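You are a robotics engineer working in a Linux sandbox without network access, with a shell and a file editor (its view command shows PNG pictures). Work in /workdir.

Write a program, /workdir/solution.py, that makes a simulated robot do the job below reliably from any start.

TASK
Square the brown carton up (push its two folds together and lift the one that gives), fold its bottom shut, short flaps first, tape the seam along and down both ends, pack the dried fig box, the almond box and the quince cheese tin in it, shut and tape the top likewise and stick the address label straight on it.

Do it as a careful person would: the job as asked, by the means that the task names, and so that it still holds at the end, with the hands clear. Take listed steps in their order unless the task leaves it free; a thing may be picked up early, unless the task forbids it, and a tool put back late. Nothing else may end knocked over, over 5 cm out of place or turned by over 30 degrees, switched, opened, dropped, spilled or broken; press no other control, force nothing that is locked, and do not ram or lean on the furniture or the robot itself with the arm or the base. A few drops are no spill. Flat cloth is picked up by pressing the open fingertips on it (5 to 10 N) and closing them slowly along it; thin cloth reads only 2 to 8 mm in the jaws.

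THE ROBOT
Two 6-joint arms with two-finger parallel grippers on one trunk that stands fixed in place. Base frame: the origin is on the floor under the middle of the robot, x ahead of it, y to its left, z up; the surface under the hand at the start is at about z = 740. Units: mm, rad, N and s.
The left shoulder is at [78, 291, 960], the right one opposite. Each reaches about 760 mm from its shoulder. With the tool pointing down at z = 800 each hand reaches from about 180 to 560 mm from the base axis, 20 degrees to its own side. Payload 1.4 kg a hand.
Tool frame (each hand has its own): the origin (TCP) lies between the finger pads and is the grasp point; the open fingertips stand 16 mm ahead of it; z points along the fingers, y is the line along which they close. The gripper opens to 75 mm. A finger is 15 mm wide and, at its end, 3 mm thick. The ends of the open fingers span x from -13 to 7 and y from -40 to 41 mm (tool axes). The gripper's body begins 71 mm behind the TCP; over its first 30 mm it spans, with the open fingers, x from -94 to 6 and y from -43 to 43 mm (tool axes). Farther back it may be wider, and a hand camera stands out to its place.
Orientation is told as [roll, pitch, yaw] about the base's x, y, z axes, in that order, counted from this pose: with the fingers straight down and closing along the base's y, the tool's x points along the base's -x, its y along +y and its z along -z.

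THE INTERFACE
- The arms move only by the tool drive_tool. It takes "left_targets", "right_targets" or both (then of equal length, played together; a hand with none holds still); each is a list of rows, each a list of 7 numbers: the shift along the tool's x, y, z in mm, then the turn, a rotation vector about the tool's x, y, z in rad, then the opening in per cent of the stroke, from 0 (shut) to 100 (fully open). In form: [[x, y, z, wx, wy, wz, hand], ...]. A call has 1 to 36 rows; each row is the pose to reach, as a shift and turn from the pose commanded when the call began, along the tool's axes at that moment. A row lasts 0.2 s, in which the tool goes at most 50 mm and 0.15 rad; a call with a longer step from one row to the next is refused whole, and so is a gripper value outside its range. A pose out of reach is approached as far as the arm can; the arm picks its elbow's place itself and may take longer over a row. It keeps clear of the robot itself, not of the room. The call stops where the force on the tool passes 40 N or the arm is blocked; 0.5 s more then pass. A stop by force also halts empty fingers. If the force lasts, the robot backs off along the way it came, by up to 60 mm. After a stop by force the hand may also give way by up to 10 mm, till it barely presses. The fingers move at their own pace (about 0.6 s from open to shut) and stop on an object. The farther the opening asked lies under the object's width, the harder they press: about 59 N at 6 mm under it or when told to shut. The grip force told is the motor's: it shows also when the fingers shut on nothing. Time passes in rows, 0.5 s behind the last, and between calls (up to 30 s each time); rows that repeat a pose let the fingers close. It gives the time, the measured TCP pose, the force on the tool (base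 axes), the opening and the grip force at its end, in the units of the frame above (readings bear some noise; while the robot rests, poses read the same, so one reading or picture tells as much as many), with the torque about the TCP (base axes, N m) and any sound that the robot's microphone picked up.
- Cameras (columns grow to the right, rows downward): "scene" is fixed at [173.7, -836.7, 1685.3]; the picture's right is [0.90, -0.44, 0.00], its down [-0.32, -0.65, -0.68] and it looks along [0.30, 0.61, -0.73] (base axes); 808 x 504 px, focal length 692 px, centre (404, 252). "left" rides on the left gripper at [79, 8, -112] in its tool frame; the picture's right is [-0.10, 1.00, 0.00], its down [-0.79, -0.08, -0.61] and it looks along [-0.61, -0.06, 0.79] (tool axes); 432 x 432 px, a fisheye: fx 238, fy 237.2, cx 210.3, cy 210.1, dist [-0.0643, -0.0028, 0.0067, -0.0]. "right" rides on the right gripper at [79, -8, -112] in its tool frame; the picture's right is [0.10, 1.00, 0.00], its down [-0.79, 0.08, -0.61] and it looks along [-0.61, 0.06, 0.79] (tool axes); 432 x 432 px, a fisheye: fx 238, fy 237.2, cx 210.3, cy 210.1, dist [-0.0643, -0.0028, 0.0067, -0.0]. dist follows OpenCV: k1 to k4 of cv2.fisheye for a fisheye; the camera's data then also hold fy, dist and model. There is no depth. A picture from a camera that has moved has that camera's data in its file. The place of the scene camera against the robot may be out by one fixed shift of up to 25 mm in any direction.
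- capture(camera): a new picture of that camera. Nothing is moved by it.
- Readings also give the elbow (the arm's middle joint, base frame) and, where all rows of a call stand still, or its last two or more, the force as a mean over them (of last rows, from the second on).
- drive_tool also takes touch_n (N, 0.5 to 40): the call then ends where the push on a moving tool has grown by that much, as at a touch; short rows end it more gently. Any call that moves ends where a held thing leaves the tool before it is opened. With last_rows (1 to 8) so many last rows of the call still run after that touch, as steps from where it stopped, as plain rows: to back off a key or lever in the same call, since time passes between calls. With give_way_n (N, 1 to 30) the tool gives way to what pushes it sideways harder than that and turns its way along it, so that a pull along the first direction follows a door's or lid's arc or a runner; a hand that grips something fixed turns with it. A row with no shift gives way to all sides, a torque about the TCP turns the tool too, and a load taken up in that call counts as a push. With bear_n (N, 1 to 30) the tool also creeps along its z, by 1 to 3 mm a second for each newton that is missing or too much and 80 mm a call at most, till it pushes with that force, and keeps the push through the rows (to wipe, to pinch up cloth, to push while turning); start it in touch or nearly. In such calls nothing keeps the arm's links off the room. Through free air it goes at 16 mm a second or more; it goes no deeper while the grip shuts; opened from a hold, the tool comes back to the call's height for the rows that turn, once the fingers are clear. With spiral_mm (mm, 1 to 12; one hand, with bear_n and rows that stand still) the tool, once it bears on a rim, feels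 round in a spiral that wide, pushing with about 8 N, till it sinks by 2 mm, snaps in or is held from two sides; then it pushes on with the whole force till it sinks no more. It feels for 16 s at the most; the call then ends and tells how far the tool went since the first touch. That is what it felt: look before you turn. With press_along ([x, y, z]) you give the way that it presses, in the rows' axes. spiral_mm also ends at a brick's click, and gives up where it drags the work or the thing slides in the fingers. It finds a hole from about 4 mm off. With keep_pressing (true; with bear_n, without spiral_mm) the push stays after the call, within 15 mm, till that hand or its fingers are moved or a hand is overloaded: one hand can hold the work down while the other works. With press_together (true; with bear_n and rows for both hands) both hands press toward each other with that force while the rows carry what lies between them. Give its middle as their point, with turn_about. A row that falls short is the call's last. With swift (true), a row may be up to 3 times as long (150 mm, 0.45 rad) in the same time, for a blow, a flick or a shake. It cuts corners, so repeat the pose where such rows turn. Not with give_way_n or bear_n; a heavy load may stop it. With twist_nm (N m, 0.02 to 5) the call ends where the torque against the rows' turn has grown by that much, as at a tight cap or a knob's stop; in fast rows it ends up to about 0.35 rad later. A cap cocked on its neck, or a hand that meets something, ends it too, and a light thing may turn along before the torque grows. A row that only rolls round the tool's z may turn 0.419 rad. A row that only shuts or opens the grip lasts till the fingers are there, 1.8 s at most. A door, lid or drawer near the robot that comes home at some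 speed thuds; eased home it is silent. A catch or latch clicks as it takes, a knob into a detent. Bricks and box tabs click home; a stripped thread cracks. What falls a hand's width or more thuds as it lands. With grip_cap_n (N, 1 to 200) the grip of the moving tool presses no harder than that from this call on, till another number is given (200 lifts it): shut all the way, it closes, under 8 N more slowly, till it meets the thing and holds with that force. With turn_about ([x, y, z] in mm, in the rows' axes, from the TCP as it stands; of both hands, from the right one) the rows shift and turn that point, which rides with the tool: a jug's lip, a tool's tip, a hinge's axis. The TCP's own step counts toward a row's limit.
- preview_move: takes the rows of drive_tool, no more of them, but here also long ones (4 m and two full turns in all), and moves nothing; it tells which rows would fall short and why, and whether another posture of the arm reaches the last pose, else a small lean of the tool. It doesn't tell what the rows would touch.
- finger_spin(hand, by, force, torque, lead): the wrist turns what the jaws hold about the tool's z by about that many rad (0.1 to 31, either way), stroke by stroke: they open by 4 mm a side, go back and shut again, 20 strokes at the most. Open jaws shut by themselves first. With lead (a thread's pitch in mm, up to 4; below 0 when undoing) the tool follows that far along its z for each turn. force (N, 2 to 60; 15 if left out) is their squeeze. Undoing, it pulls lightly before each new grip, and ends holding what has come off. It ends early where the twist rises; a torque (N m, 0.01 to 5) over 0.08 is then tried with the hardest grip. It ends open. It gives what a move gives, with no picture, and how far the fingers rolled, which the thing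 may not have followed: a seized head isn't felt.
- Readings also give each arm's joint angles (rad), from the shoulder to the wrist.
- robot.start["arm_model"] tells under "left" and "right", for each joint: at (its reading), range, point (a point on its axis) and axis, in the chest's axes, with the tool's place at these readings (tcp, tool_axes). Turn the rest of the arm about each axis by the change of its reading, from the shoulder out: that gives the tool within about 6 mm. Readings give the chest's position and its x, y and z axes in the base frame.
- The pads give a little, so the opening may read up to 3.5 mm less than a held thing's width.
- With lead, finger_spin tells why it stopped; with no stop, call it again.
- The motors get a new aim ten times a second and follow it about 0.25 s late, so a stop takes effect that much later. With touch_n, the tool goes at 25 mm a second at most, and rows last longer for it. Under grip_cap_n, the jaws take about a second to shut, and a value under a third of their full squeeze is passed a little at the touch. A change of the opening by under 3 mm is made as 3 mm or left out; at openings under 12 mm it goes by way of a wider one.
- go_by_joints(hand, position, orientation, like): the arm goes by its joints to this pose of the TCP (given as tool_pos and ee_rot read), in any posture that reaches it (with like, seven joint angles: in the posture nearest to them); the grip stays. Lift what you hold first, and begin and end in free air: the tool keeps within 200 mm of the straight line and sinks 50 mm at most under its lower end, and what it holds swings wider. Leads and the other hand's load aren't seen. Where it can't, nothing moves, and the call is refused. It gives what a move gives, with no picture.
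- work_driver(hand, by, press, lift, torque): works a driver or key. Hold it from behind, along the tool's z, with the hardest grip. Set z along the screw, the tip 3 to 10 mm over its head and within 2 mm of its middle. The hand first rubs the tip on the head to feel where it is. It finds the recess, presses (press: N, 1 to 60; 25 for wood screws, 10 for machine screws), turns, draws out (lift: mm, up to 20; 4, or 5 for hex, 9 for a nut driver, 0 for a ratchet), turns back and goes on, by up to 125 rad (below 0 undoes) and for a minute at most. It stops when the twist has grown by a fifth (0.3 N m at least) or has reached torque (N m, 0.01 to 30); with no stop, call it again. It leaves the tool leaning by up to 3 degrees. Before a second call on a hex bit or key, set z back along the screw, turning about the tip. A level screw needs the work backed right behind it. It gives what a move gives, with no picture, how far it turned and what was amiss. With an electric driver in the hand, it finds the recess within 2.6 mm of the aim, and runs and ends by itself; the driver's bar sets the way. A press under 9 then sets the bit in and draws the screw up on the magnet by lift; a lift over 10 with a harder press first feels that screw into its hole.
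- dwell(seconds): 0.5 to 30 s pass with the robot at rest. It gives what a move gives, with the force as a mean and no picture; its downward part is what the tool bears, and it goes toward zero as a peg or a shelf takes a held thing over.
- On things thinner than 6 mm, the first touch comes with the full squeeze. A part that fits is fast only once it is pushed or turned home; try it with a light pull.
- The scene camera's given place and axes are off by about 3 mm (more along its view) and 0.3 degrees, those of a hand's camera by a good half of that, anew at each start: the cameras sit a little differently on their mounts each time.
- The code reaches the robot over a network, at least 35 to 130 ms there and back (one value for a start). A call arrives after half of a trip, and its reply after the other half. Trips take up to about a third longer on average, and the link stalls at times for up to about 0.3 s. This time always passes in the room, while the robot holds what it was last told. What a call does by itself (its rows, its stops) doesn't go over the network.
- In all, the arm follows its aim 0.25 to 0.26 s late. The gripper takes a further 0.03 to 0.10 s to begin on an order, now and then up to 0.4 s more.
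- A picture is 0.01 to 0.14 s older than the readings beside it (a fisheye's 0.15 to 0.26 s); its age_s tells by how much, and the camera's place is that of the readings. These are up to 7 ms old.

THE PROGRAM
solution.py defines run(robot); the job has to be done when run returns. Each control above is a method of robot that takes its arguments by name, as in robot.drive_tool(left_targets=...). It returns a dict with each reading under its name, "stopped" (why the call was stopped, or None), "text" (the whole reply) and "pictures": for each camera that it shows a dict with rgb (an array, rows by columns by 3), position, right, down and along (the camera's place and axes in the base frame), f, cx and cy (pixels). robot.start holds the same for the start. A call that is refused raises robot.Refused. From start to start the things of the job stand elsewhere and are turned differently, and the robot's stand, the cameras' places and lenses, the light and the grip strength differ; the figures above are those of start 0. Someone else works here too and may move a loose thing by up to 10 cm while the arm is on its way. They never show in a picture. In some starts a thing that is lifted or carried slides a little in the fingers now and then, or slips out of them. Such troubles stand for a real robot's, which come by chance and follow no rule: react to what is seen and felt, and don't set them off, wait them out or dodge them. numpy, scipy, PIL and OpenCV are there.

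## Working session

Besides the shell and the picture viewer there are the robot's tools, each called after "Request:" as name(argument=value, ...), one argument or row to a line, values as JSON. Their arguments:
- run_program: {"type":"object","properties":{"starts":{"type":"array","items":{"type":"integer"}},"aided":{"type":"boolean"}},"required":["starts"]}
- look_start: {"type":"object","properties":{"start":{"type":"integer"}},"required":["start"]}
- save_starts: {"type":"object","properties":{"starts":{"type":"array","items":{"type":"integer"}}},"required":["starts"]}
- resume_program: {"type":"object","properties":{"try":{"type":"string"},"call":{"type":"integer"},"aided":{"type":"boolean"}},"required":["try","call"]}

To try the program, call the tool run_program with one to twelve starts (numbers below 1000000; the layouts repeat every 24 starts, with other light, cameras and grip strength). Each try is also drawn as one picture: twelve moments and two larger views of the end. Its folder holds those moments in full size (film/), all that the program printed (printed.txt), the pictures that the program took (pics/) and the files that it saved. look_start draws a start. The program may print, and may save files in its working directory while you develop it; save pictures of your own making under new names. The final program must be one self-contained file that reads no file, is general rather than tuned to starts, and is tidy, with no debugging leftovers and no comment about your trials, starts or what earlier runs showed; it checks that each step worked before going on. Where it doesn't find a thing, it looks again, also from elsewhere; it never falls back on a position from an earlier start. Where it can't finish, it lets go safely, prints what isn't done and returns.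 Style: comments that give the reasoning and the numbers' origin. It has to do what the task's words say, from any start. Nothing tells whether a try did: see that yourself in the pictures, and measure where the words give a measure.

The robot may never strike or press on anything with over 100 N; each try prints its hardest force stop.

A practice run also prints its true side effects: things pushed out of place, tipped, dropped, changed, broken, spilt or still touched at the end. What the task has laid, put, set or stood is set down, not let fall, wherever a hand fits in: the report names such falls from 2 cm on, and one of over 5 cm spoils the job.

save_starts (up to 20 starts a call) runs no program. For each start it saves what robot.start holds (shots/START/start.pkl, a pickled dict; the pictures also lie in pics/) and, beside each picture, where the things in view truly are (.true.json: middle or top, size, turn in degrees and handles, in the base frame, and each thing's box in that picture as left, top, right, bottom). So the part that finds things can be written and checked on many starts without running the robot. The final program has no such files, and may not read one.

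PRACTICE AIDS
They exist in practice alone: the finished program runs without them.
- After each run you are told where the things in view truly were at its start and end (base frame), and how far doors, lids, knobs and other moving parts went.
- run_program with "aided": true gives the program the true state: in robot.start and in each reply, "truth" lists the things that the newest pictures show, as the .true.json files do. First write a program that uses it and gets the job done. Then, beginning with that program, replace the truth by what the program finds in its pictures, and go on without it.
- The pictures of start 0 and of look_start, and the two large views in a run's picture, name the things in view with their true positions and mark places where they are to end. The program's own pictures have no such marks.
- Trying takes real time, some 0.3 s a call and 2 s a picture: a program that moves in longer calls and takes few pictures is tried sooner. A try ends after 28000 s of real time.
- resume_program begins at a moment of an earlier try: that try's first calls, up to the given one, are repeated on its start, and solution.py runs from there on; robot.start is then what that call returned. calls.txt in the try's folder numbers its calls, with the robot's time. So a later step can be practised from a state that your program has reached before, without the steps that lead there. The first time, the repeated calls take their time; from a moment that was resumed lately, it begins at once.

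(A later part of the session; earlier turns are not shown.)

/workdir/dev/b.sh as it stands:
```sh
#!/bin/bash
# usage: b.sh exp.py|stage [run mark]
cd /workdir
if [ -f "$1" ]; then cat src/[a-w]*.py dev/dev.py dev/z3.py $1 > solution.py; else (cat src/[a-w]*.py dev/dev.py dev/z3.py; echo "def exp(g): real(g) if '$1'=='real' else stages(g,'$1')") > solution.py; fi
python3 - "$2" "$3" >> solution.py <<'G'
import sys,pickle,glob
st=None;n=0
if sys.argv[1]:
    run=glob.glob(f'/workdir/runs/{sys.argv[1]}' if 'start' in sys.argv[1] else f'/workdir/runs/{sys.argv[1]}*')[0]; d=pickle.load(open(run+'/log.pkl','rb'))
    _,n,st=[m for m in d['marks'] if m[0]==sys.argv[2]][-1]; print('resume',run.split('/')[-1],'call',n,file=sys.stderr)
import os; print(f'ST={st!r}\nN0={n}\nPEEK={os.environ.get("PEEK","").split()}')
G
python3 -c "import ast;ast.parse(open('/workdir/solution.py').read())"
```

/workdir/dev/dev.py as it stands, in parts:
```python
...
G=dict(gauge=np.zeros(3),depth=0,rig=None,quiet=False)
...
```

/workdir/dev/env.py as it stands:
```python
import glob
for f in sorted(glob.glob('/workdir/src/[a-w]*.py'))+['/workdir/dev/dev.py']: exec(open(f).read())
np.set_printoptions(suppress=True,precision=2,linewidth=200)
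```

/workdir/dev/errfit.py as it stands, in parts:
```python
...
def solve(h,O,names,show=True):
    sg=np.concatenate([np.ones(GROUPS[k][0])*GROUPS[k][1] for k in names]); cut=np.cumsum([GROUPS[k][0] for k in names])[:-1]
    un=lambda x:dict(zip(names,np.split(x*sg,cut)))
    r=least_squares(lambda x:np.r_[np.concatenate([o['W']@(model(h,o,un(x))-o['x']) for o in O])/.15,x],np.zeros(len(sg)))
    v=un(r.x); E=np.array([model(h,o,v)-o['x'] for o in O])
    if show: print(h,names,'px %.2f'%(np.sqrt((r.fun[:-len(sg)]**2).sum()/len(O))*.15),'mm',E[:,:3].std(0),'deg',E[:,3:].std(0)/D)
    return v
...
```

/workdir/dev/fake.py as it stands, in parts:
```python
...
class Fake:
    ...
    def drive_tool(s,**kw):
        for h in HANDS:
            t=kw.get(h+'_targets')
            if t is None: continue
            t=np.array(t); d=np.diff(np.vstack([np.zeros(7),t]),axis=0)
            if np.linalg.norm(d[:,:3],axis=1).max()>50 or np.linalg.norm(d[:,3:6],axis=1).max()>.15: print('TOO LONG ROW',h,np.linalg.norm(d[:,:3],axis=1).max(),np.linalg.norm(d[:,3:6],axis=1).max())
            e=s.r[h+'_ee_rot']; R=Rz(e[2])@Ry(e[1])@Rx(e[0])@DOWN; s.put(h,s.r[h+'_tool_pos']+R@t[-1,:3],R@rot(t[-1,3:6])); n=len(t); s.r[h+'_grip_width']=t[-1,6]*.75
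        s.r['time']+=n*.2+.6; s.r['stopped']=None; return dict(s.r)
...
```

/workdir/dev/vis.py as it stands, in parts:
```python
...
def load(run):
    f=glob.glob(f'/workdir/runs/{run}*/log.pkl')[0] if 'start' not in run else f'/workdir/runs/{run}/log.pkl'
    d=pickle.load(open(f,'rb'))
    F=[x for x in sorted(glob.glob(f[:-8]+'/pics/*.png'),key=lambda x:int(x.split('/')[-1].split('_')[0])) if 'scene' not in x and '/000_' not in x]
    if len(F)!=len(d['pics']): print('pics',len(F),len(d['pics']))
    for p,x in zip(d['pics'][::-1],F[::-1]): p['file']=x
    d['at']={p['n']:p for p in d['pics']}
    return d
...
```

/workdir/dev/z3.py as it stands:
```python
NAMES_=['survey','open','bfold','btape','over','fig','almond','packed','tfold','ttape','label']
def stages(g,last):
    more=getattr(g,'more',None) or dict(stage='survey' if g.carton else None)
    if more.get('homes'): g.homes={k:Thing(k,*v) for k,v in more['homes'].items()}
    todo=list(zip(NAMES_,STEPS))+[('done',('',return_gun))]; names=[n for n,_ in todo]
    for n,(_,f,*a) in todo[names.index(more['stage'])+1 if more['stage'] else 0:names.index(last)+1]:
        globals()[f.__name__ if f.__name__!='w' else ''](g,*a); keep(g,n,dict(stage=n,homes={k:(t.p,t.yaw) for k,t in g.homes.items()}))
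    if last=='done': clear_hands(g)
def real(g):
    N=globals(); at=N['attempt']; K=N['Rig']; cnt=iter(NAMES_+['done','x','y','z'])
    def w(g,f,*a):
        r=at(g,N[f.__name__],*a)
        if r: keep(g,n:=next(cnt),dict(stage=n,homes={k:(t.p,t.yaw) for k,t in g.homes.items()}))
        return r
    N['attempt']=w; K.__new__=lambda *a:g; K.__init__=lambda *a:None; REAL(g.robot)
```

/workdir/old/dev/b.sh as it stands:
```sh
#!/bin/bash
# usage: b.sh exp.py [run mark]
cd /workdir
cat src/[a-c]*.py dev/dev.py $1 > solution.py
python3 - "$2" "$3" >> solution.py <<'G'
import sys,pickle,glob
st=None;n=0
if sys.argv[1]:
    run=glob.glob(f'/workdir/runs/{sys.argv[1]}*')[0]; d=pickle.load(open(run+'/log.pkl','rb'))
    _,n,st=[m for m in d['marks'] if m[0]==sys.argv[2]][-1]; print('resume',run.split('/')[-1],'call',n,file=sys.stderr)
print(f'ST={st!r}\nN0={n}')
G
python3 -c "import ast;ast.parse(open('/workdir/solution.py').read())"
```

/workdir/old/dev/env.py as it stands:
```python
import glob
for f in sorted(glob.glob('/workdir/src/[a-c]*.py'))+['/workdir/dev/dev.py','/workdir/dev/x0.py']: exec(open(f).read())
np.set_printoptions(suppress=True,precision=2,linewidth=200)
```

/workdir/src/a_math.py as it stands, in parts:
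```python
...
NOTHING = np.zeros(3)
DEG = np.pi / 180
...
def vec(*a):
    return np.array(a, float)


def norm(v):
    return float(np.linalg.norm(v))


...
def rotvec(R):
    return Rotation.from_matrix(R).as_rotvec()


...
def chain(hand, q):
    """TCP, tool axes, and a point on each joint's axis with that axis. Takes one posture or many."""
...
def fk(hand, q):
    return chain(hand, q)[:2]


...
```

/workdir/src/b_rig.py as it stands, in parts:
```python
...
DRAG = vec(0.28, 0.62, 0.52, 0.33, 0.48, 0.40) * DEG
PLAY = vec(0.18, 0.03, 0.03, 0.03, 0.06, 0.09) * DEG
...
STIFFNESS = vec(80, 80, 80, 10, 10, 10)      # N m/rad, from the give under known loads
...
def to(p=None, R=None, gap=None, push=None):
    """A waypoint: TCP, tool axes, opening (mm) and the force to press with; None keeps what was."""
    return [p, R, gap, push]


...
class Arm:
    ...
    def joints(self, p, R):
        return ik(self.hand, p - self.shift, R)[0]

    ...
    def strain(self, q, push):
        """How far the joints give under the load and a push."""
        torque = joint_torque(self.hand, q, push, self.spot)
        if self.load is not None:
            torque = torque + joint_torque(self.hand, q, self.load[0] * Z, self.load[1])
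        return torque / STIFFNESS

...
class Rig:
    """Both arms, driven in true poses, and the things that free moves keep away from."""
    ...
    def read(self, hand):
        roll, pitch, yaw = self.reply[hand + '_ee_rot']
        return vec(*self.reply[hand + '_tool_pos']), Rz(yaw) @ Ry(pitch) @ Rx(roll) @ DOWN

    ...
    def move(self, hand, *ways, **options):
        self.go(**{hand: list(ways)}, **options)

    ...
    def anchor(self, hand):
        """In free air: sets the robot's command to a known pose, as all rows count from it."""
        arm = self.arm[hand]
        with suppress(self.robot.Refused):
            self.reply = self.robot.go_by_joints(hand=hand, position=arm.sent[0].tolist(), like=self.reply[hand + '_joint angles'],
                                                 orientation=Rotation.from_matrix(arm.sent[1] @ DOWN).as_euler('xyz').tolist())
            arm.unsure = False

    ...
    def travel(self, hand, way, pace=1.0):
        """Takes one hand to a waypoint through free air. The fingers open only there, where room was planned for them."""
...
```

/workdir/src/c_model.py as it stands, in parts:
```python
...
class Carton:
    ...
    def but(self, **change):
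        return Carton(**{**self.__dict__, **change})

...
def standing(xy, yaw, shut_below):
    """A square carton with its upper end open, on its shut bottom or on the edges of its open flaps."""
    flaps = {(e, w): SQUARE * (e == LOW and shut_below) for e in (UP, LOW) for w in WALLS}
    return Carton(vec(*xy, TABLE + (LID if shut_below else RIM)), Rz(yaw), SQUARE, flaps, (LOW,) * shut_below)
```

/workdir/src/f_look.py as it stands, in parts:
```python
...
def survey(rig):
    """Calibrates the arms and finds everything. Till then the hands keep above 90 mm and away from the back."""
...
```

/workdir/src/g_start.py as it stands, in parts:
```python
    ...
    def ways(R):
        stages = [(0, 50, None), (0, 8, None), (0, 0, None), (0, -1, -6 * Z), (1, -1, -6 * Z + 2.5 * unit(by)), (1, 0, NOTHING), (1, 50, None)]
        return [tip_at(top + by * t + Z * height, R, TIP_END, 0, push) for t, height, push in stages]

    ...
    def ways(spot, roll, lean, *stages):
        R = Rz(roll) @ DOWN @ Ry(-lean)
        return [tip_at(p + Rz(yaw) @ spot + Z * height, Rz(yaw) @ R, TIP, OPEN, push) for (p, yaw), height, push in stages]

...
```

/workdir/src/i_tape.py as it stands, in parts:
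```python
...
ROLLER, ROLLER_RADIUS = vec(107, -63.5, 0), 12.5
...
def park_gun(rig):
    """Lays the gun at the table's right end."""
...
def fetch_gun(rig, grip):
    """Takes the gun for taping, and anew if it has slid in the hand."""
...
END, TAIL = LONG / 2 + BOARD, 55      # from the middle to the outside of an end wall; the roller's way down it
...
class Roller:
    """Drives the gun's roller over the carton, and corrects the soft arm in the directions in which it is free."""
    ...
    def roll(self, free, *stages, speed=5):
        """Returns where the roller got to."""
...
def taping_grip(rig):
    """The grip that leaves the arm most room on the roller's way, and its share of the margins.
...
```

```bash
cd /workdir && cat > dev/z5.py <<'E'
def exp(g):
    survey(g); park_gun(g); flat=g.carton; virt=standing(vec(454,-90),3.5*DEG,False).but(skew=88*DEG); g.carton=virt
    grip,=taping_grip(g)[1]; g.carton=flat; fetch_gun(g,grip); g.carton=virt; a=g.arm['right']; print('grip',grip[0],rotvec(grip[1]))
    B=Rig.braced; G['quiet']=True
    def rep(tag):
        r=g.reply; lag=a.sent[0]-vec(*r['right_tool_pos']); F=vec(*r['right_wrist_force']); return f'{tag} {norm(lag):.0f}/{norm(F):.1f}/{norm(lag)-25-4*norm(F):.0f}'
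    for name in ('asis','nobrace','nosettle','asis','nobrace','hold'):
        Rig.braced=(lambda s,h,e,row:e) if name=='nobrace' else B
        for k in range(4):
            s=name
            try:
                R=Roller(g); g.travel('right',*R.ways((-END-ROLLER_RADIUS-45,-TAIL+10*k,0,0,0))); s+=rep(' |t')
                (g.travel if name=='nosettle' else g.come)('right',*R.ways((-END-ROLLER_RADIUS-30,-TAIL,0,0,0))); s+=rep(' |c')
                for t,z,v in ((-12,-TAIL,10),(-4,-TAIL,5),(0,-30,5),(0,20,12)):
                    R.roll((0,1,1),(-END-ROLLER_RADIUS+t,z,0,0,0),speed=v); s+=rep(' |r')
                    if name=='hold': g.move('right',to(),hold=4); s+=rep(' h')
            except Retry as e: s+=' '+str(e)[:18]+rep(' X')
            print(s)
E
dev/b.sh dev/z5.py
```

```text
(no output)
```

Request:
run_program(
  starts=[28],
  aided=true,
)

```text
start 28: the program ran to its end; ended at 275 s after 169 calls; force stops 0; side effects: parcel gun is still touched; picture: runs/082_start28/film.png
truly, at the start (base frame, mm): brown carton middle [393.0, -6.0, 742.0], turned -105.0 degrees; dried fig box middle [434.0, 231.0, 758.0], turned 115.0 degrees; brown carton inside top [345.0, 7.0, 818.0], turned -105.0 degrees; almond box middle [365.0, 349.0, 757.0], turned 23.0 degrees; quince cheese tin middle [297.0, -309.0, 762.0], turned -113.0 degrees; address label middle [572.0, 267.0, 815.0], turned -70.0 degrees; brown carton back wall middle [355.0, -151.0, 751.0], turned to 178.0 degrees (shut 90.0, open 0.0); brown carton back bottom flap middle [264.0, -127.0, 751.0], turned to 0.0 degrees (shut 90.0, open 0.0); brown carton right wall middle [347.0, -180.0, 744.0], turned to 2.0 degrees (shut 90.0, open 0.0); brown carton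 right bottom flap middle [260.0, -157.0, 744.0], turned to -0.0 degrees (shut 90.0, open 0.0); brown carton back top flap middle [446.0, -175.0, 751.0], turned to 0.0 degrees (shut 90.0, open 0.0); brown carton right top flap middle [434.0, -203.0, 744.0], turned to -0.0 degrees (shut 90.0, open 0.0); brown carton front bottom flap middle [302.0, 18.0, 742.0], turned to 0.0 degrees (shut 90.0, open 0.0); brown carton left wall middle [401.0, 23.0, 748.0], turned to 2.0 degrees (shut 90.0, open 0.0); brown carton left bottom flap middle [314.0, 46.0, 748.0], turned to 0.0 degrees (shut 90.0, open 0.0); brown carton front top flap middle [484.0, -30.0, 742.0], turned to 0.0 degrees (shut 90.0, open 0.0)
truly, at the end (base frame, mm): brown carton middle [393.0, -6.0, 742.0], turned -105.0 degrees; dried fig box middle [434.0, 231.0, 758.0], turned 115.0 degrees; brown carton inside top [345.0, 7.0, 818.0], turned -105.0 degrees; almond box middle [365.0, 349.0, 757.0], turned 23.0 degrees; quince cheese tin middle [297.0, -309.0, 762.0], turned -113.0 degrees; address label middle [572.0, 267.0, 815.0], turned -70.0 degrees; red tape gun middle [478.0, -262.0, 957.0], turned -140.0 degrees; brown carton back top flap middle [446.0, -175.0, 751.0], turned to 0.0 degrees (shut 90.0, open 0.0); brown carton right top flap middle [434.0, -203.0, 744.0], turned to -0.0 degrees (shut 90.0, open 0.0); brown carton back wall middle [355.0, -151.0, 751.0], turned to 178.0 degrees (shut 90.0, open 0.0); brown carton right wall middle [347.0, -180.0, 744.0], turned to 2.0 degrees (shut 90.0, open 0.0); label feeder middle [596.0, 276.0, 777.0], turned -70.0 degrees; brown carton front top flap middle [484.0, -30.0, 742.0], turned to 0.0 degrees (shut 90.0, open 0.0); brown carton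 right bottom flap middle [260.0, -157.0, 744.0], turned to -0.0 degrees (shut 90.0, open 0.0); brown carton left top flap middle [488.0, 0.0, 748.0], turned to 0.0 degrees (shut 90.0, open 0.0); brown carton back bottom flap middle [264.0, -127.0, 751.0], turned to 0.0 degrees (shut 90.0, open 0.0)
truly, parts that move: brown carton back wall turns from 90 (shut) to 0 (open) degrees: 178 at the start, 178 to 178 on the way, 178 at the end; brown carton back bottom flap turns from 90 (shut) to 0 (open) degrees: 0 at the start, 0 to 0 on the way, 0 at the end; brown carton right wall turns from 90 (shut) to 0 (open) degrees: 2 at the start, 2 to 2 on the way, 2 at the end; brown carton right bottom flap turns from 90 (shut) to 0 (open) degrees: -0 at the start, -0 to -0 on the way, -0 at the end; brown carton back top flap turns from 90 (shut) to 0 (open) degrees: 0 at the start, 0 to 0 on the way, 0 at the end; brown carton right top flap turns from 90 (shut) to 0 (open) degrees: -0 at the start, -0 to -0 on the way, -0 at the end; brown carton front bottom flap turns from 90 (shut) to 0 (open) degrees: 0 at the start, 0 to 0 on the way, 0 at the end; brown carton left wall turns from 90 (shut) to 0 (open) degrees: 2 at the start, 2 to 2 on the way, 2 at the end
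```

```bash
cd /workdir; sed -n '/^grip/,$p' runs/082_start28/log.txt | cut -c1-200
```

```text
grip [-80.  -27.5  -6. ] [ 3.13  0.   -0.22]
   STOP #71 stopped in row 3 (right hand): the arm was blocked; the commanded pose is now the measured one
asis |t 46/5.4/-1 stopped in row 3 ( X 0/2.0/-33
   STOP #73 stopped in row 5 (right hand): the arm was blocked; the commanded pose is now the measured one
asis stopped in row 5 ( X 0/1.8/-32
   STOP #77 stopped in row 3 (right hand): the arm was blocked; the commanded pose is now the measured one
asis |t 53/7.2/-1 stopped in row 3 ( X 0/1.7/-32
   STOP #85 stopped in row 7 (right hand): the arm was blocked; the commanded pose is now the measured one
asis |t 52/8.2/-6 |c 39/3.9/-2 |r 38/5.9/-11 |r 46/7.3/-8 |r 51/7.5/-4 stopped in row 7 ( X 0/1.2/-30
   STOP #87 stopped in row 5 (right hand): the arm was blocked; the commanded pose is now the measured one
nobrace stopped in row 5 ( X 0/1.7/-32
   STOP #89 stopped in row 5 (right hand): the arm was blocked; the commanded pose is now the measured one
nobrace stopped in row 5 ( X 0/1.9/-33
   STOP #91 stopped in row 5 (right hand): the arm was blocked; the commanded pose is now the measured one
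nobrace stopped in row 5 ( X 0/0.8/-28
   STOP #93 stopped in row 5 (right hand): the arm was blocked; the commanded pose is now the measured one
nobrace stopped in row 5 ( X 0/2.0/-33
nosettle |t 45/5.9/-4 |c 45/4.2/3 |r 42/3.7/2 |r 46/7.4/-8 |r 50/6.1/0 |r 53/6.5/2
nosettle |t 46/6.7/-6 |c 41/6.6/-10 |r 43/4.9/-1 |r 47/6.3/-4 |r 50/7.4/-5 |r 52/7.3/-2
nosettle |t 48/6.1/-2 |c 43/5.3/-3 |r 42/5.2/-4 |r 48/9.3/-14 |r 49/6.9/-3 |r 52/7.0/-2
   STOP #117 stopped in row 9 (right hand): the arm was blocked; the commanded pose is now the measured one
nosettle |t 48/7.1/-5 |c 42/4.6/-1 |r 42/7.8/-14 |r 49/7.5/-6 stopped in row 9 ( X 0/1.7/-32
   STOP #121 stopped in row 3 (right hand): the arm was blocked; the commanded pose is now the measured one
asis |t 48/9.5/-15 stopped in row 3 ( X 0/1.4/-31
   STOP #125 stopped in row 3 (right hand): the arm was blocked; the commanded pose is now the measured one
asis |t 51/7.9/-6 stopped in row 3 ( X 0/1.8/-32
asis |t 51/6.6/-1 |c 38/3.7/-2 |r 41/6.0/-8 |r 44/8.6/-15 |r 50/9.9/-15 |r 51/8.2/-7
   STOP #134 stopped in row 4 (right hand): the arm was blocked; the commanded pose is now the measured one
asis stopped in row 4 ( X 0/1.5/-31
   STOP #138 stopped in row 3 (right hand): the arm was blocked; the commanded pose is now the measured one
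nobrace |t 39/2.8/3 stopped in row 3 ( X 0/1.5/-31
   STOP #140 stopped in row 5 (right hand): the arm was blocked; the commanded pose is now the measured one
nobrace stopped in row 5 ( X 0/1.1/-30
   STOP #142 stopped in row 5 (right hand): the arm was blocked; the commanded pose is now the measured one
nobrace stopped in row 5 ( X 0/1.2/-30
   STOP #144 stopped in row 5 (right hand): the arm was blocked; the commanded pose is now the measured one
nobrace stopped in row 5 ( X 0/2.1/-33
   STOP #153 stopped in row 7 (right hand): the arm was blocked; the commanded pose is now the measured one
hold |t 48/9.3/-14 |c 45/5.9/-3 |r 46/4.6/2 h 44/5.2/-2 |r 43/3.9/3 h 45/7.1/-9 stopped in row 7 ( X 0/1.4/-30
   STOP #159 stopped in row 6 (right hand): the arm was blocked; the commanded pose is now the measured one
hold |t 49/7.3/-5 |c 42/6.7/-10 |r 43/4.9/-2 stopped in row 6 ( X 0/1.6/-31
   STOP #161 stopped in row 5 (right hand): the arm was blocked; the commanded pose is now the measured one
hold stopped in row 5 ( X 0/1.0/-29
   STOP #169 stopped in row 6 (right hand): the arm was blocked; the commanded pose is now the measured one
hold |t 49/8.1/-9 |c 39/3.6/-0 |r 40/3.7/0 h 42/7.0/-11 |r 45/5.5/-2 stopped in row 6 ( X 0/1.0/-29
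END t=274 calls 169 cpu 10
```

```bash
cd /workdir && cat > /tmp/lag3.py <<'E'
exec(open('/workdir/dev/env.py').read())
import sys
def tau(h,q,F,M):
    p,R,points,turns=chain(h,q); return -(np.cross(turns,p-points)@F/1000+turns@M)
def wrench(h,q,t):
    p,R,points,turns=chain(h,q); return -np.linalg.solve(np.c_[np.cross(turns,p-points)/1000,turns],t)
for run in sys.argv[1:]:
    d=pickle.load(open(f'/workdir/runs/{run}/log.pkl','rb')); L={e['n']:e for e in d['log']}; A=[];B=[];E=[]
    for p in d['plays']:
        h=p['h']; r=L[p['n']]['r']; t=tau(h,p['read'],vec(*r[h+'_wrist_force']),vec(*r[h+'_moment']))
        if h=='right': A.append(t); B.append(p['sent']-p['read']); E.append(fk(h,p['read']+t/STIFFNESS)[0]-fk(h,p['sent'])[0])
    A=np.array(A);B=np.array(B);E=np.array(E)
    print(run,len(A),'K',[round(1/np.polyfit(A[:,j],B[:,j],1)[0],1) for j in range(6)],'off',[round(np.polyfit(A[:,j],B[:,j],1)[1]/DEG,2) for j in range(6)],'err',E.mean(0),E.std(0))
E
OMP_NUM_THREADS=1 python3 /tmp/lag3.py 082_start28 081_start26 081_start30 081_start34 081_start27 080_start10; python3 - <<'E'
import pickle
d=pickle.load(open('/workdir/runs/082_start28/log.pkl','rb'))
print([e for e in d['log'] if e['n']==71][0])
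E
```

```text
082_start28 81 K [np.float64(452.6), np.float64(102.4), np.float64(126.0), np.float64(30.0), np.float64(67.2), np.float64(91.9)] off [np.float64(0.1), np.float64(-0.22), np.float64(-0.35), np.float64(-1.88), np.float64(0.05), np.float64(-0.46)] err [-1.38 -0.42  9.98] [12.43  9.17 13.47]
081_start26 354 K [np.float64(111.4), np.float64(88.2), np.float64(106.5), np.float64(75.2), np.float64(32.4), np.float64(16.7)] off [np.float64(0.04), np.float64(-0.24), np.float64(0.24), np.float64(-0.18), np.float64(0.16), np.float64(-0.06)] err [1.85 1.   2.17] [17.84 12.86  9.77]
081_start30 275 K [np.float64(115.5), np.float64(91.0), np.float64(99.7), np.float64(72.6), np.float64(41.8), np.float64(13.9)] off [np.float64(-0.01), np.float64(-0.08), np.float64(0.14), np.float64(-0.37), np.float64(0.0), np.float64(0.02)] err [0.85 1.46 2.35] [16.87 12.92  9.94]
081_start34 272 K [np.float64(114.6), np.float64(84.7), np.float64(97.5), np.float64(69.6), np.float64(45.2), np.float64(13.3)] off [np.float64(0.05), np.float64(0.06), np.float64(-0.23), np.float64(-0.2), np.float64(-0.02), np.float64(0.13)] err [0.07 1.24 1.59] [15.57 12.88  9.76]
081_start27 286 K [np.float64(104.0), np.float64(83.0), np.float64(93.0), np.float64(66.7), np.float64(24.7), np.float64(14.2)] off [np.float64(0.01), np.float64(0.03), np.float64(0.03), np.float64(-0.31), np.float64(0.05), np.float64(-0.01)] err [1.15 0.36 1.85] [14.76 11.48  8.04]
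080_start10 140 K [np.float64(100.5), np.float64(101.4), np.float64(90.1), np.float64(89.5), np.float64(28.5), np.float64(14.9)] off [np.float64(-0.02), np.float64(0.13), np.float64(-0.19), np.float64(-0.24), np.float64(0.1), np.float64(0.07)] err [0.2  0.43 1.91] [17.8  12.21 10.07]
{'name': 'drive_tool', 'n': 71, 'r': {'stopped': 'stopped in row 3 (right hand): the arm was blocked; the commanded pose is now the measured one', 'time': 126.0, 'left_tool_pos': [325.5, 334.9, 986.3], 'left_ee_rot': [0.019, -0.05, -0.052], 'left_wrist_force': [0.6, 0.4, 0.3], 'left_moment': [0.0, -0.01, 0.02], 'left_grip_width': 75.0, 'left_grasp_force': 0.0, 'left_joint angles': [-0.098, 0.099, 0.0, 1.689, 1.3, 1.583, -0.152], 'left_elbow': [106.0, 305.0, 1223.0], 'right_tool_pos': [470.0, -268.7, 1055.9], 'right_ee_rot': [2.613, -1.454, -2.512], 'right_wrist_force': [0.0, 1.2, -1.6], 'right_moment': [0.08, -0.06, -0.02], 'right_grip_width': 21.9, 'right_grasp_force': 60.0, 'right_joint angles': [0.051, -0.232, 0.0, 2.639, -0.935, 1.524, 0.065], 'right_elbow': [18.9, -302.0, 1217.0], "right joints allow a turn about the tool's z of": [1.92, -1.92], 'chest position': [0.1, 0.0, 959.9], 'chest axes': [[1.0, 0.0, -0.0001], [0.0, 1.0, 0.0], [0.0001, 0.0, 1.0]], 'stops so far': 1, 'stopped in row 3 (right hand)': 'the arm was blocked; the commanded pose is now the measured one'}, 'kw': {}}
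```

```bash
cd /workdir && cat > dev/z5.py <<'E'
def exp(g):
    survey(g); park_gun(g); flat=g.carton; virt=standing(vec(454,-90),3.5*DEG,False).but(skew=88*DEG); g.carton=virt
    grip,=taping_grip(g)[1]; g.carton=flat; fetch_gun(g,grip); g.carton=virt; a=g.arm['right']; G['quiet']=True
    way=Roller(g).ways((-END-ROLLER_RADIUS-45,-TAIL,0,0,0))[0]
    with suppress(Retry): g.travel('right',way)
    q=a.joints(*way[:2]); st=a.strain(q,NOTHING); sg=np.sign(st)*(abs(st*STIFFNESS)>.3); print('strain',st/DEG,sg)
    def cmd(big,wr,side=0): 
        p,R=fk('right',q+st-a.offset+sg*np.array([big]*3+[wr]*3)*DEG); return p+vec(0,side,0),R
    def trial(name,states,**m):
        out=''
        for k in range(3):
            a.sent=cmd(0,0); g.anchor('right'); p0,R0=a.sent; r0=g.reply
            P=[cmd(*s) for s in states]; rows=[[*R0.T@(p-p0),*rotvec(R0.T@R),0] for p,R in P]
            with contextlib.redirect_stdout(None): r=g.reply=g.robot.drive_tool(right_targets=rows,**m)
            lag=P[-1][0]-vec(*r['right_tool_pos']); F=vec(*r['right_wrist_force'])
            out+=f" | {'STOP'+r['stopped'][14:17] if r['stopped'] else 'ok'} {norm(lag):.0f}/{norm(F):.1f} dt{r['time']-r0['time']:.1f}"
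        print(name,m or '',out)
    for big,wr in ((1.5,2),(1.5,-2),(-1.5,2),(-1.5,-2)):
        pre=[(-big,-wr),(-big,-wr),(0,0)]
        trial(f'{big},{wr} h0',pre+[(big,wr)]); trial(f'{big},{wr} h1',pre+[(big,wr)]*2); trial(f'{big},{wr} h5',pre+[(big,wr)]*6)
    for big,wr in ((1.5,2),(-1.5,2)):
        base=[(-big,-wr),(-big,-wr),(0,0)]+[(big,wr)]*2
        trial('side',base+[(big,wr,8)]); trial('side-',base+[(big,wr,-20)])
        for m in (dict(give_way_n=30),dict(touch_n=40),dict(twist_nm=5),dict(swift=True)): trial(f'{big},{wr}',base,**m)
E
dev/b.sh dev/z5.py
```

```text
(no output)
```

Request:
run_program(
  starts=[28],
  aided=true,
)

```text
start 28: the program ran to its end; ended at 345 s after 214 calls; force stops 0; side effects: parcel gun is still touched; picture: runs/083_start28/film.png
truly, at the start (base frame, mm): brown carton middle [393.0, -6.0, 742.0], turned -105.0 degrees; dried fig box middle [434.0, 231.0, 758.0], turned 115.0 degrees; brown carton inside top [345.0, 7.0, 818.0], turned -105.0 degrees; almond box middle [365.0, 349.0, 757.0], turned 23.0 degrees; quince cheese tin middle [297.0, -309.0, 762.0], turned -113.0 degrees; address label middle [572.0, 267.0, 815.0], turned -70.0 degrees; brown carton back wall middle [355.0, -151.0, 751.0], turned to 178.0 degrees (shut 90.0, open 0.0); brown carton back bottom flap middle [264.0, -127.0, 751.0], turned to 0.0 degrees (shut 90.0, open 0.0); brown carton right wall middle [347.0, -180.0, 744.0], turned to 2.0 degrees (shut 90.0, open 0.0); brown carton right bottom flap middle [260.0, -157.0, 744.0], turned to -0.0 degrees (shut 90.0, open 0.0); brown carton back top flap middle [446.0, -175.0, 751.0], turned to 0.0 degrees (shut 90.0, open 0.0); brown carton right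 top flap middle [434.0, -203.0, 744.0], turned to -0.0 degrees (shut 90.0, open 0.0); brown carton front bottom flap middle [302.0, 18.0, 742.0], turned to 0.0 degrees (shut 90.0, open 0.0); brown carton left wall middle [401.0, 23.0, 748.0], turned to 2.0 degrees (shut 90.0, open 0.0); brown carton left bottom flap middle [314.0, 46.0, 748.0], turned to 0.0 degrees (shut 90.0, open 0.0); brown carton front top flap middle [484.0, -30.0, 742.0], turned to 0.0 degrees (shut 90.0, open 0.0)
truly, at the end (base frame, mm): brown carton middle [393.0, -6.0, 742.0], turned -105.0 degrees; dried fig box middle [434.0, 231.0, 758.0], turned 115.0 degrees; brown carton inside top [345.0, 7.0, 818.0], turned -105.0 degrees; almond box middle [365.0, 349.0, 757.0], turned 23.0 degrees; quince cheese tin middle [297.0, -309.0, 762.0], turned -113.0 degrees; address label middle [572.0, 267.0, 815.0], turned -70.0 degrees; red tape gun middle [478.0, -302.0, 974.0], turned 175.0 degrees; brown carton right top flap middle [434.0, -203.0, 744.0], turned to -0.0 degrees (shut 90.0, open 0.0); brown carton back top flap middle [446.0, -175.0, 751.0], turned to 0.0 degrees (shut 90.0, open 0.0); brown carton right wall middle [347.0, -180.0, 744.0], turned to 2.0 degrees (shut 90.0, open 0.0); brown carton back wall middle [355.0, -151.0, 751.0], turned to 178.0 degrees (shut 90.0, open 0.0); label feeder middle [596.0, 276.0, 777.0], turned -70.0 degrees; brown carton left bottom flap middle [314.0, 46.0, 748.0], turned to 0.0 degrees (shut 90.0, open 0.0); brown carton front top flap middle [484.0, -30.0, 742.0], turned to 0.0 degrees (shut 90.0, open 0.0); brown carton right bottom flap middle [260.0, -157.0, 744.0], turned to -0.0 degrees (shut 90.0, open 0.0); brown carton back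 bottom flap middle [264.0, -127.0, 751.0], turned to 0.0 degrees (shut 90.0, open 0.0)
truly, parts that move: brown carton back wall turns from 90 (shut) to 0 (open) degrees: 178 at the start, 178 to 178 on the way, 178 at the end; brown carton back bottom flap turns from 90 (shut) to 0 (open) degrees: 0 at the start, 0 to 0 on the way, 0 at the end; brown carton right wall turns from 90 (shut) to 0 (open) degrees: 2 at the start, 2 to 2 on the way, 2 at the end; brown carton right bottom flap turns from 90 (shut) to 0 (open) degrees: -0 at the start, -0 to -0 on the way, -0 at the end; brown carton back top flap turns from 90 (shut) to 0 (open) degrees: 0 at the start, 0 to 0 on the way, 0 at the end; brown carton right top flap turns from 90 (shut) to 0 (open) degrees: -0 at the start, -0 to -0 on the way, -0 at the end; brown carton front bottom flap turns from 90 (shut) to 0 (open) degrees: 0 at the start, 0 to 0 on the way, 0 at the end; brown carton left wall turns from 90 (shut) to 0 (open) degrees: 2 at the start, 2 to 2 on the way, 2 at the end
```

```bash
cd /workdir; sed -n '/^strain/,$p' runs/083_start28/log.txt | cut -c1-200
```

```text
strain [ 0.   -1.18 -1.38 -5.87  0.   -0.3 ] [ 0. -1. -1. -1.  0. -0.]
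1.5,2 h0   | ok 54/9.1 dt1.4 | ok 58/8.1 dt1.4 | ok 56/8.2 dt1.4
1.5,2 h1   | STOP 5  90/1.8 dt2.1 | STOP 5  88/1.6 dt2.1 | STOP 5  89/1.3 dt2.1
1.5,2 h5   | STOP 9  87/1.3 dt2.9 | STOP 9  86/1.6 dt2.9 | STOP 9  87/1.3 dt2.9
1.5,-2 h0   | ok 49/8.3 dt1.4 | ok 51/8.6 dt1.4 | ok 54/7.1 dt1.5
1.5,-2 h1   | STOP 5  83/1.7 dt2.2 | ok 50/6.0 dt1.6 | STOP 5  81/1.8 dt2.1
1.5,-2 h5   | ok 51/7.1 dt2.4 | ok 50/6.6 dt2.4 | ok 53/6.8 dt2.4
-1.5,2 h0   | STOP 4  71/1.7 dt1.9 | STOP 4  73/1.3 dt1.9 | STOP 4  70/2.4 dt1.9
-1.5,2 h1   | ok 39/3.2 dt1.6 | STOP 5  70/1.8 dt2.1 | STOP 5  71/1.9 dt2.2
-1.5,2 h5   | STOP 9  72/0.9 dt2.9 | STOP 9  71/1.3 dt3.0 | STOP 9  72/0.7 dt2.9
-1.5,-2 h0   | ok 34/2.0 dt1.4 | ok 32/5.9 dt1.4 | ok 32/2.1 dt1.4
-1.5,-2 h1   | ok 34/2.2 dt1.6 | ok 33/1.7 dt1.6 | ok 34/2.6 dt1.7
-1.5,-2 h5   | ok 35/1.9 dt2.4 | ok 33/2.5 dt2.6 | ok 33/2.8 dt2.4
side   | STOP 6  88/1.3 dt2.3 | STOP 6  88/1.3 dt2.3 | STOP 6  87/1.4 dt2.4
side-   | STOP 6  87/2.1 dt2.3 | STOP 6  86/1.2 dt2.2 | ok 53/6.7 dt1.8
1.5,2 {'give_way_n': 30}  | STOP 5  87/1.7 dt2.1 | STOP 5  89/0.9 dt2.1 | ok 55/7.8 dt1.6
1.5,2 {'touch_n': 40}  | STOP 5  89/1.7 dt5.2 | STOP 5  89/1.8 dt5.2 | STOP 5  90/1.6 dt5.2
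1.5,2 {'twist_nm': 5}  | STOP 5  88/1.7 dt2.1 | STOP 5  87/2.0 dt2.1 | STOP 5  88/1.0 dt2.1
1.5,2 {'swift': True}  | STOP 5  89/1.8 dt2.1 | STOP 5  89/1.4 dt2.1 | STOP 5  88/1.5 dt2.1
side   | ok 38/2.6 dt1.8 | STOP 6  73/1.2 dt2.3 | ok 41/5.0 dt1.8
side-   | ok 38/4.3 dt1.8 | ok 38/3.3 dt1.9 | STOP 6  71/1.2 dt2.2
-1.5,2 {'give_way_n': 30}  | STOP 5  71/2.0 dt2.1 | ok 38/3.3 dt1.6 | STOP 5  70/1.8 dt2.1
-1.5,2 {'touch_n': 40}  | STOP 5  72/2.7 dt3.1 | STOP 5  72/2.4 dt3.2 | STOP 5  72/1.3 dt3.1
-1.5,2 {'twist_nm': 5}  | STOP 5  71/1.8 dt2.1 | STOP 5  72/1.8 dt2.1 | ok 37/3.4 dt1.7
-1.5,2 {'swift': True}  | STOP 5  72/2.3 dt2.1 | STOP 5  72/1.7 dt2.1 | STOP 5  71/1.3 dt2.1
END t=345 calls 214 cpu 10
```

```bash
cd /workdir && cat > /tmp/lag4.py <<'E'
exec(open('/workdir/dev/env.py').read())
import sys
for run in sys.argv[1:]:
    d=pickle.load(open(f'/workdir/runs/{run}/log.pkl','rb')); L={e['n']:e for e in d['log']}
    for name in ('3x3','6x6','wrist'):
      for sel in (0,1):
        A=[];B=[]
        for p in d['plays']:
            h=p['h']; r=L[p['n']]['r']; q=p['read']; t=(p['sent']-q)*STIFFNESS
            if (p['load'] is not None and p['load'][0]>3 and norm(fk(h,p['sent'])[0]-fk(h,q)[0])>30)!=sel: continue
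            P,R,points,turns=chain(h,q); J=np.c_[np.cross(turns,P-points)/1000,turns]
            if name=='wrist': J=np.c_[np.cross(turns,points[4]-points)/1000,turns]
            F=-np.linalg.solve(J[:3,:3],t[:3]) if name!='6x6' else -np.linalg.solve(J,t)[:3]
            A.append(F); B.append(r[h+'_wrist_force'])
        A=np.array(A);B=np.array(B); print(run,name,sel,len(A),'slope',(A*B).sum(0)/(A*A).sum(0),'rms',(A-B).std(0),'of',B.std(0))
E
OMP_NUM_THREADS=1 python3 /tmp/lag4.py 081_start30 081_start34
```

```text
081_start30 3x3 0 461 slope [0.36 0.41 0.61] rms [4.24 3.48 3.03] of [3.13 2.86 3.61]
081_start30 3x3 1 38 slope [0.13 0.28 0.95] rms [5.21 6.22 2.09] of [2.18 4.44 2.29]
081_start30 6x6 0 461 slope [0.18 0.22 0.35] rms [8.41 6.4  5.33] of [3.13 2.86 3.61]
081_start30 6x6 1 38 slope [0.19 0.2  0.67] rms [3.87 7.22 2.64] of [2.18 4.44 2.29]
081_start30 wrist 0 461 slope [0.26 0.31 0.67] rms [5.8  4.66 2.45] of [3.13 2.86 3.61]
081_start30 wrist 1 38 slope [0.2  0.24 0.67] rms [3.86 6.99 2.46] of [2.18 4.44 2.29]
081_start34 3x3 0 459 slope [0.3  0.3  0.62] rms [4.93 4.45 2.99] of [3.26 2.8  3.64]
081_start34 3x3 1 34 slope [0.15 0.21 0.86] rms [6.4  7.07 2.29] of [2.07 3.02 1.79]
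081_start34 6x6 0 459 slope [0.24 0.21 0.52] rms [6.57 6.06 3.51] of [3.26 2.8  3.64]
081_start34 6x6 1 34 slope [0.18 0.18 0.57] rms [5.88 8.15 3.39] of [2.07 3.02 1.79]
081_start34 wrist 0 459 slope [0.3  0.25 0.75] rms [5.26 5.26 2.08] of [3.26 2.8  3.64]
081_start34 wrist 1 34 slope [0.21 0.19 0.6 ] rms [5.06 7.85 3.07] of [2.07 3.02 1.79]
```

```bash
cd /workdir && cat > /tmp/lag4.py <<'E'
exec(open('/workdir/dev/env.py').read())
import sys
from scipy.optimize import least_squares
D=[]
for run in sys.argv[1:]:
    d=pickle.load(open(f'/workdir/runs/{run}/log.pkl','rb')); L={e['n']:e for e in d['log']}
    for p in d['plays']:
        h=p['h']; r=L[p['n']]['r']; q=p['read']; t=(p['sent']-q)*STIFFNESS
        if p['load'] is not None or not {'travel','settle'}&set(p['who']): continue
        P,R,points,turns=chain(h,q); D.append((np.c_[np.cross(turns,P-points)/1000,turns],t,np.r_[r[h+'_wrist_force'],r[h+'_moment']],p['sense']*DRAG*STIFFNESS))
J,T,W,S=(np.array(x) for x in zip(*D)); print(len(J))
for nm,TT in (('lag',T),('sense',S)):
    def pred(x):
        A=np.swapaxes(J,1,2)@J+np.diag(np.r_[[x[0]**2]*3,[x[1]**2]*3]); return -np.linalg.solve(A,np.einsum('nij,ni->nj',J,TT*x[2:8])[...,None])[...,0]
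    f=least_squares(lambda x:((pred(x)-W)*[1,1,1,5,5,5]).ravel(),[.1,.1,1,1,1,1,1,1]); print(nm,f.x,(pred(f.x)-W).std(0),W.std(0))
E
OMP_NUM_THREADS=1 python3 /tmp/lag4.py 081_start30 081_start34 081_start27
```

```text
524
lag [ 0.23  8.85  0.44  0.69  1.9   5.81  0.74 27.55] [2.7  2.11 1.64 0.06 0.05 0.04] [3.35 2.55 1.79 0.06 0.05 0.05]
sense [0.17 1.16 0.48 0.67 1.56 0.06 0.84 1.97] [2.68 2.12 1.51 0.07 0.09 0.08] [3.35 2.55 1.79 0.06 0.05 0.05]
```

```bash
cd /workdir && cat > dev/z5.py <<'E'
def exp(g):
    survey(g); park_gun(g); flat=g.carton; virt=standing(vec(454,-90),3.5*DEG,False).but(skew=88*DEG); g.carton=virt
    grip,=taping_grip(g)[1]; g.carton=flat; fetch_gun(g,grip); g.carton=virt; a=g.arm['right']; G['quiet']=True
    for stage in ((-END-ROLLER_RADIUS-10,-TAIL,0,0,0),(-END,30,0,0,0)):
        way=Roller(g).ways(stage)[0]
        with suppress(Retry): g.travel('right',way)
        q=a.joints(*way[:2]); st=a.strain(q,NOTHING); print('strain',st/DEG,q)
        def cmd(s): return fk('right',q+st-a.offset+(DRAG+PLAY)*np.array(s))
        def trial(states,n=2):
            out=''
            for k in range(n):
                if a.unsure or k==0: a.sent=cmd([0]*6); g.anchor('right')
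                p0,R0=a.sent; pre=[cmd(np.array([1,-1,-1,-2,1,1])*(1,-2,2)[k])]*2
                P=pre+[cmd(s) for s in states]; rows=[[*R0.T@(p-p0),*rotvec(R0.T@R),0] for p,R in P]
                with contextlib.redirect_stdout(None): r=g.reply=g.robot.drive_tool(right_targets=rows)
                a.sent=P[-1]; a.unsure=bool(r['stopped'])
                lag=P[-1][0]-vec(*r['right_tool_pos']); F=vec(*r['right_wrist_force'])
                out+=f" | STOP {norm(lag)-33:.0f}" if r['stopped'] else f" | {norm(lag):.0f} {np.round(F).astype(int)} ex{norm(lag)-25-4*norm(F):.0f}"
            print(states[-1],out)
        for big in product((1,-1),repeat=3): trial([[*big,2,0,0]],3)
        for s in ([0,-1,1,2,0,0],[0,1,-1,2,0,0],[0,-1.5,1.5,2,0,0],[0,1.5,-1.5,2,0,0],[0,-1,1,1,0,0],[0,1,-1,1,0,0],[0,1,-1,3,0,0],[0,-1,1,3,0,0]): trial([s],3)
E
dev/b.sh dev/z5.py
```

```text
(no output)
```

Request:
run_program(
  starts=[28],
  aided=true,
)

```text
start 28: the program ran to its end; ended at 302 s after 220 calls; force stops 0; side effects: parcel gun is still touched; picture: runs/084_start28/film.png
truly, at the start (base frame, mm): brown carton middle [393.0, -6.0, 742.0], turned -105.0 degrees; dried fig box middle [434.0, 231.0, 758.0], turned 115.0 degrees; brown carton inside top [345.0, 7.0, 818.0], turned -105.0 degrees; almond box middle [365.0, 349.0, 757.0], turned 23.0 degrees; quince cheese tin middle [297.0, -309.0, 762.0], turned -113.0 degrees; address label middle [572.0, 267.0, 815.0], turned -70.0 degrees; brown carton back wall middle [355.0, -151.0, 751.0], turned to 178.0 degrees (shut 90.0, open 0.0); brown carton back bottom flap middle [264.0, -127.0, 751.0], turned to 0.0 degrees (shut 90.0, open 0.0); brown carton right wall middle [347.0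, -180.0, 744.0], turned to 2.0 degrees (shut 90.0, open 0.0); brown carton right bottom flap middle [260.0, -157.0, 744.0], turned to -0.0 degrees (shut 90.0, open 0.0); brown carton back top flap middle [446.0, -175.0, 751.0], turned to 0.0 degrees (shut 90.0, open 0.0); brown carton right top flap middle [434.0, -203.0, 744.0], turned to -0.0 degrees (shut 90.0, open 0.0); brown carton front bottom flap middle [302.0, 18.0, 742.0], turned to 0.0 degrees (shut 90.0, open 0.0); brown carton left wall middle [401.0, 23.0, 748.0], turned to 2.0 degrees (shut 90.0, open 0.0); brown carton left bottom flap middle [314.0, 46.0, 748.0], turned to 0.0 degrees (shut 90.0, open 0.0); brown carton front top flap middle [484.0, -30.0, 742.0], turned to 0.0 degrees (shut 90.0, open 0.0)
truly, at the end (base frame, mm): brown carton middle [393.0, -6.0, 742.0], turned -105.0 degrees; dried fig box middle [434.0, 231.0, 758.0], turned 115.0 degrees; brown carton inside top [345.0, 7.0, 818.0], turned -105.0 degrees; almond box middle [365.0, 349.0, 757.0], turned 23.0 degrees; quince cheese tin middle [297.0, -309.0, 762.0], turned -113.0 degrees; address label middle [572.0, 267.0, 815.0], turned -70.0 degrees; red tape gun middle [473.0, -242.0, 1064.0], turned -170.0 degrees; label feeder middle [596.0, 276.0, 777.0], turned -70.0 degrees; brown carton back top flap middle [446.0, -175.0, 751.0], turned to 0.0 degrees (shut 90.0, open 0.0); brown carton right top flap middle [434.0, -203.0, 744.0], turned to -0.0 degrees (shut 90.0, open 0.0); brown carton left bottom flap middle [314.0, 46.0, 748.0], turned to 0.0 degrees (shut 90.0, open 0.0); brown carton back wall middle [355.0, -151.0, 751.0], turned to 178.0 degrees (shut 90.0, open 0.0); brown carton right wall middle [347.0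, -180.0, 744.0], turned to 2.0 degrees (shut 90.0, open 0.0); brown carton left wall middle [401.0, 23.0, 748.0], turned to 2.0 degrees (shut 90.0, open 0.0); brown carton front bottom flap middle [302.0, 18.0, 742.0], turned to 0.0 degrees (shut 90.0, open 0.0); brown carton front top flap middle [484.0, -30.0, 742.0], turned to 0.0 degrees (shut 90.0, open 0.0)
truly, parts that move: brown carton back wall turns from 90 (shut) to 0 (open) degrees: 178 at the start, 178 to 178 on the way, 178 at the end; brown carton back bottom flap turns from 90 (shut) to 0 (open) degrees: 0 at the start, 0 to 0 on the way, 0 at the end; brown carton right wall turns from 90 (shut) to 0 (open) degrees: 2 at the start, 2 to 2 on the way, 2 at the end; brown carton right bottom flap turns from 90 (shut) to 0 (open) degrees: -0 at the start, -0 to -0 on the way, -0 at the end; brown carton back top flap turns from 90 (shut) to 0 (open) degrees: 0 at the start, 0 to 0 on the way, 0 at the end; brown carton right top flap turns from 90 (shut) to 0 (open) degrees: -0 at the start, -0 to -0 on the way, -0 at the end; brown carton front bottom flap turns from 90 (shut) to 0 (open) degrees: 0 at the start, 0 to 0 on the way, 0 at the end; brown carton left wall turns from 90 (shut) to 0 (open) degrees: 2 at the start, 2 to 2 on the way, 2 at the end
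```

```bash
cd /workdir; sed -n '/^strain/,$p' runs/084_start28/log.txt | sed -E 's/ +/ /g; s/\[ /[/g' | cut -c1-200
```

```text
strain [0. -1.18 -1.37 -5.83 -0.08 -0.3 ] [0.13 -0.24 2.65 -0.97 1.64 -0.01]
[1, 1, 1, 2, 0, 0] | STOP 32 | 43 [-3 -2 -4] ex-5 | 32 [-1 2 0] ex-2
[1, 1, -1, 2, 0, 0] | 43 [-2 0 -6] ex-8 | 51 [-2 -2 -8] ex-8 | 42 [-1 1 -4] ex-1
[1, -1, 1, 2, 0, 0] | 40 [5 0 -7] ex-20 | 46 [4 -2 -7] ex-12 | STOP 34
[1, -1, -1, 2, 0, 0] | 50 [0 1 -7] ex-5 | 53 [3 -1 -10] ex-15 | 41 [-2 0 -6] ex-8
[-1, 1, 1, 2, 0, 0] | 34 [2 0 -3] ex-5 | 45 [3 0 -9] ex-20 | 32 [0 0 0] ex5
[-1, 1, -1, 2, 0, 0] | 43 [-1 0 -8] ex-15 | 50 [-1 -1 -8] ex-5 | 40 [-4 1 -3] ex-6
[-1, -1, 1, 2, 0, 0] | 41 [8 0 -4] ex-18 | STOP 50 | 34 [0 1 -1] ex2
[-1, -1, -1, 2, 0, 0] | 45 [0 0 -5] ex-1 | STOP 53 | STOP 40
[0, -1, 1, 2, 0, 0] | STOP 41 | 51 [3 -2 -9] ex-12 | 36 [4 2 -3] ex-12
[0, 1, -1, 2, 0, 0] | 43 [-2 2 -8] ex-16 | 51 [0 0 -8] ex-6 | 38 [-3 0 -2] ex-0
[0, -1.5, 1.5, 2, 0, 0] | STOP 41 | 48 [3 0 -8] ex-13 | STOP 38
[0, 1.5, -1.5, 2, 0, 0] | 43 [-3 0 -7] ex-11 | 48 [0 -2 -9] ex-12 | 39 [0 1 -4] ex-1
[0, -1, 1, 1, 0, 0] | STOP 41 | STOP 50 | 35 [4 1 -3] ex-12
[0, 1, -1, 1, 0, 0] | 43 [-4 0 -5] ex-8 | 50 [-3 -1 -8] ex-8 | 38 [-2 0 0] ex3
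[0, 1, -1, 3, 0, 0] | 36 [-1 0 -6] ex-12 | 49 [0 -1 -10] ex-15 | 38 [-2 0 -2] ex2
[0, -1, 1, 3, 0, 0] | 39 [4 0 -4] ex-10 | 45 [4 -2 -7] ex-14 | 38 [4 1 -4] ex-12
strain [0. -1.18 -1.48 -5.76 -0.13 -0.3 ] [0.22 -0.39 2.38 -0.56 1.73 -0.02]
[1, 1, 1, 2, 0, 0] | STOP 37 | STOP 46 | 31 [0 0 -1] ex1
[1, 1, -1, 2, 0, 0] | 43 [-2 -1 -8] ex-14 | 53 [1 -1 -8] ex-3 | 41 [-3 0 -4] ex-5
[1, -1, 1, 2, 0, 0] | STOP 41 | STOP 50 | 39 [2 1 0] ex5
[1, -1, -1, 2, 0, 0] | STOP 50 | STOP 58 | STOP 42
[-1, 1, 1, 2, 0, 0] | 36 [-2 1 -1] ex1 | 43 [2 0 -5] ex-3 | 31 [1 2 0] ex-2
[-1, 1, -1, 2, 0, 0] | 44 [-5 1 -8] ex-20 | STOP 51 | 44 [-3 0 -7] ex-11
[-1, -1, 1, 2, 0, 0] | STOP 42 | 52 [5 2 -4] ex1 | 38 [0 1 -4] ex-2
[-1, -1, -1, 2, 0, 0] | STOP 48 | STOP 58 | 46 [-4 2 -7] ex-12
[0, -1, 1, 2, 0, 0] | 39 [2 1 -4] ex-7 | STOP 49 | 36 [2 1 -2] ex-1
[0, 1, -1, 2, 0, 0] | 40 [-3 -2 -6] ex-14 | 54 [0 -1 -8] ex-3 | 39 [-4 0 -8] ex-20
[0, -1.5, 1.5, 2, 0, 0] | 39 [3 2 -1] ex0 | 45 [4 0 -4] ex-2 | 36 [1 1 -2] ex-1
[0, 1.5, -1.5, 2, 0, 0] | 43 [-2 0 -6] ex-8 | 51 [-2 0 -10] ex-13 | 41 [-3 0 -4] ex-4
[0, -1, 1, 1, 0, 0] | STOP 44 | 52 [3 -1 -7] ex-3 | STOP 36
[0, 1, -1, 1, 0, 0] | 46 [-4 0 -6] ex-6 | 56 [-4 -1 -7] ex-2 | 41 [-4 1 -5] ex-9
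[0, 1, -1, 3, 0, 0] | 40 [-1 2 -7] ex-16 | 51 [-2 -2 -8] ex-10 | 41 [-3 1 -2] ex-1
[0, -1, 1, 3, 0, 0] | STOP 39 | STOP 48 | STOP 38
END t=302 calls 220 cpu 10
```

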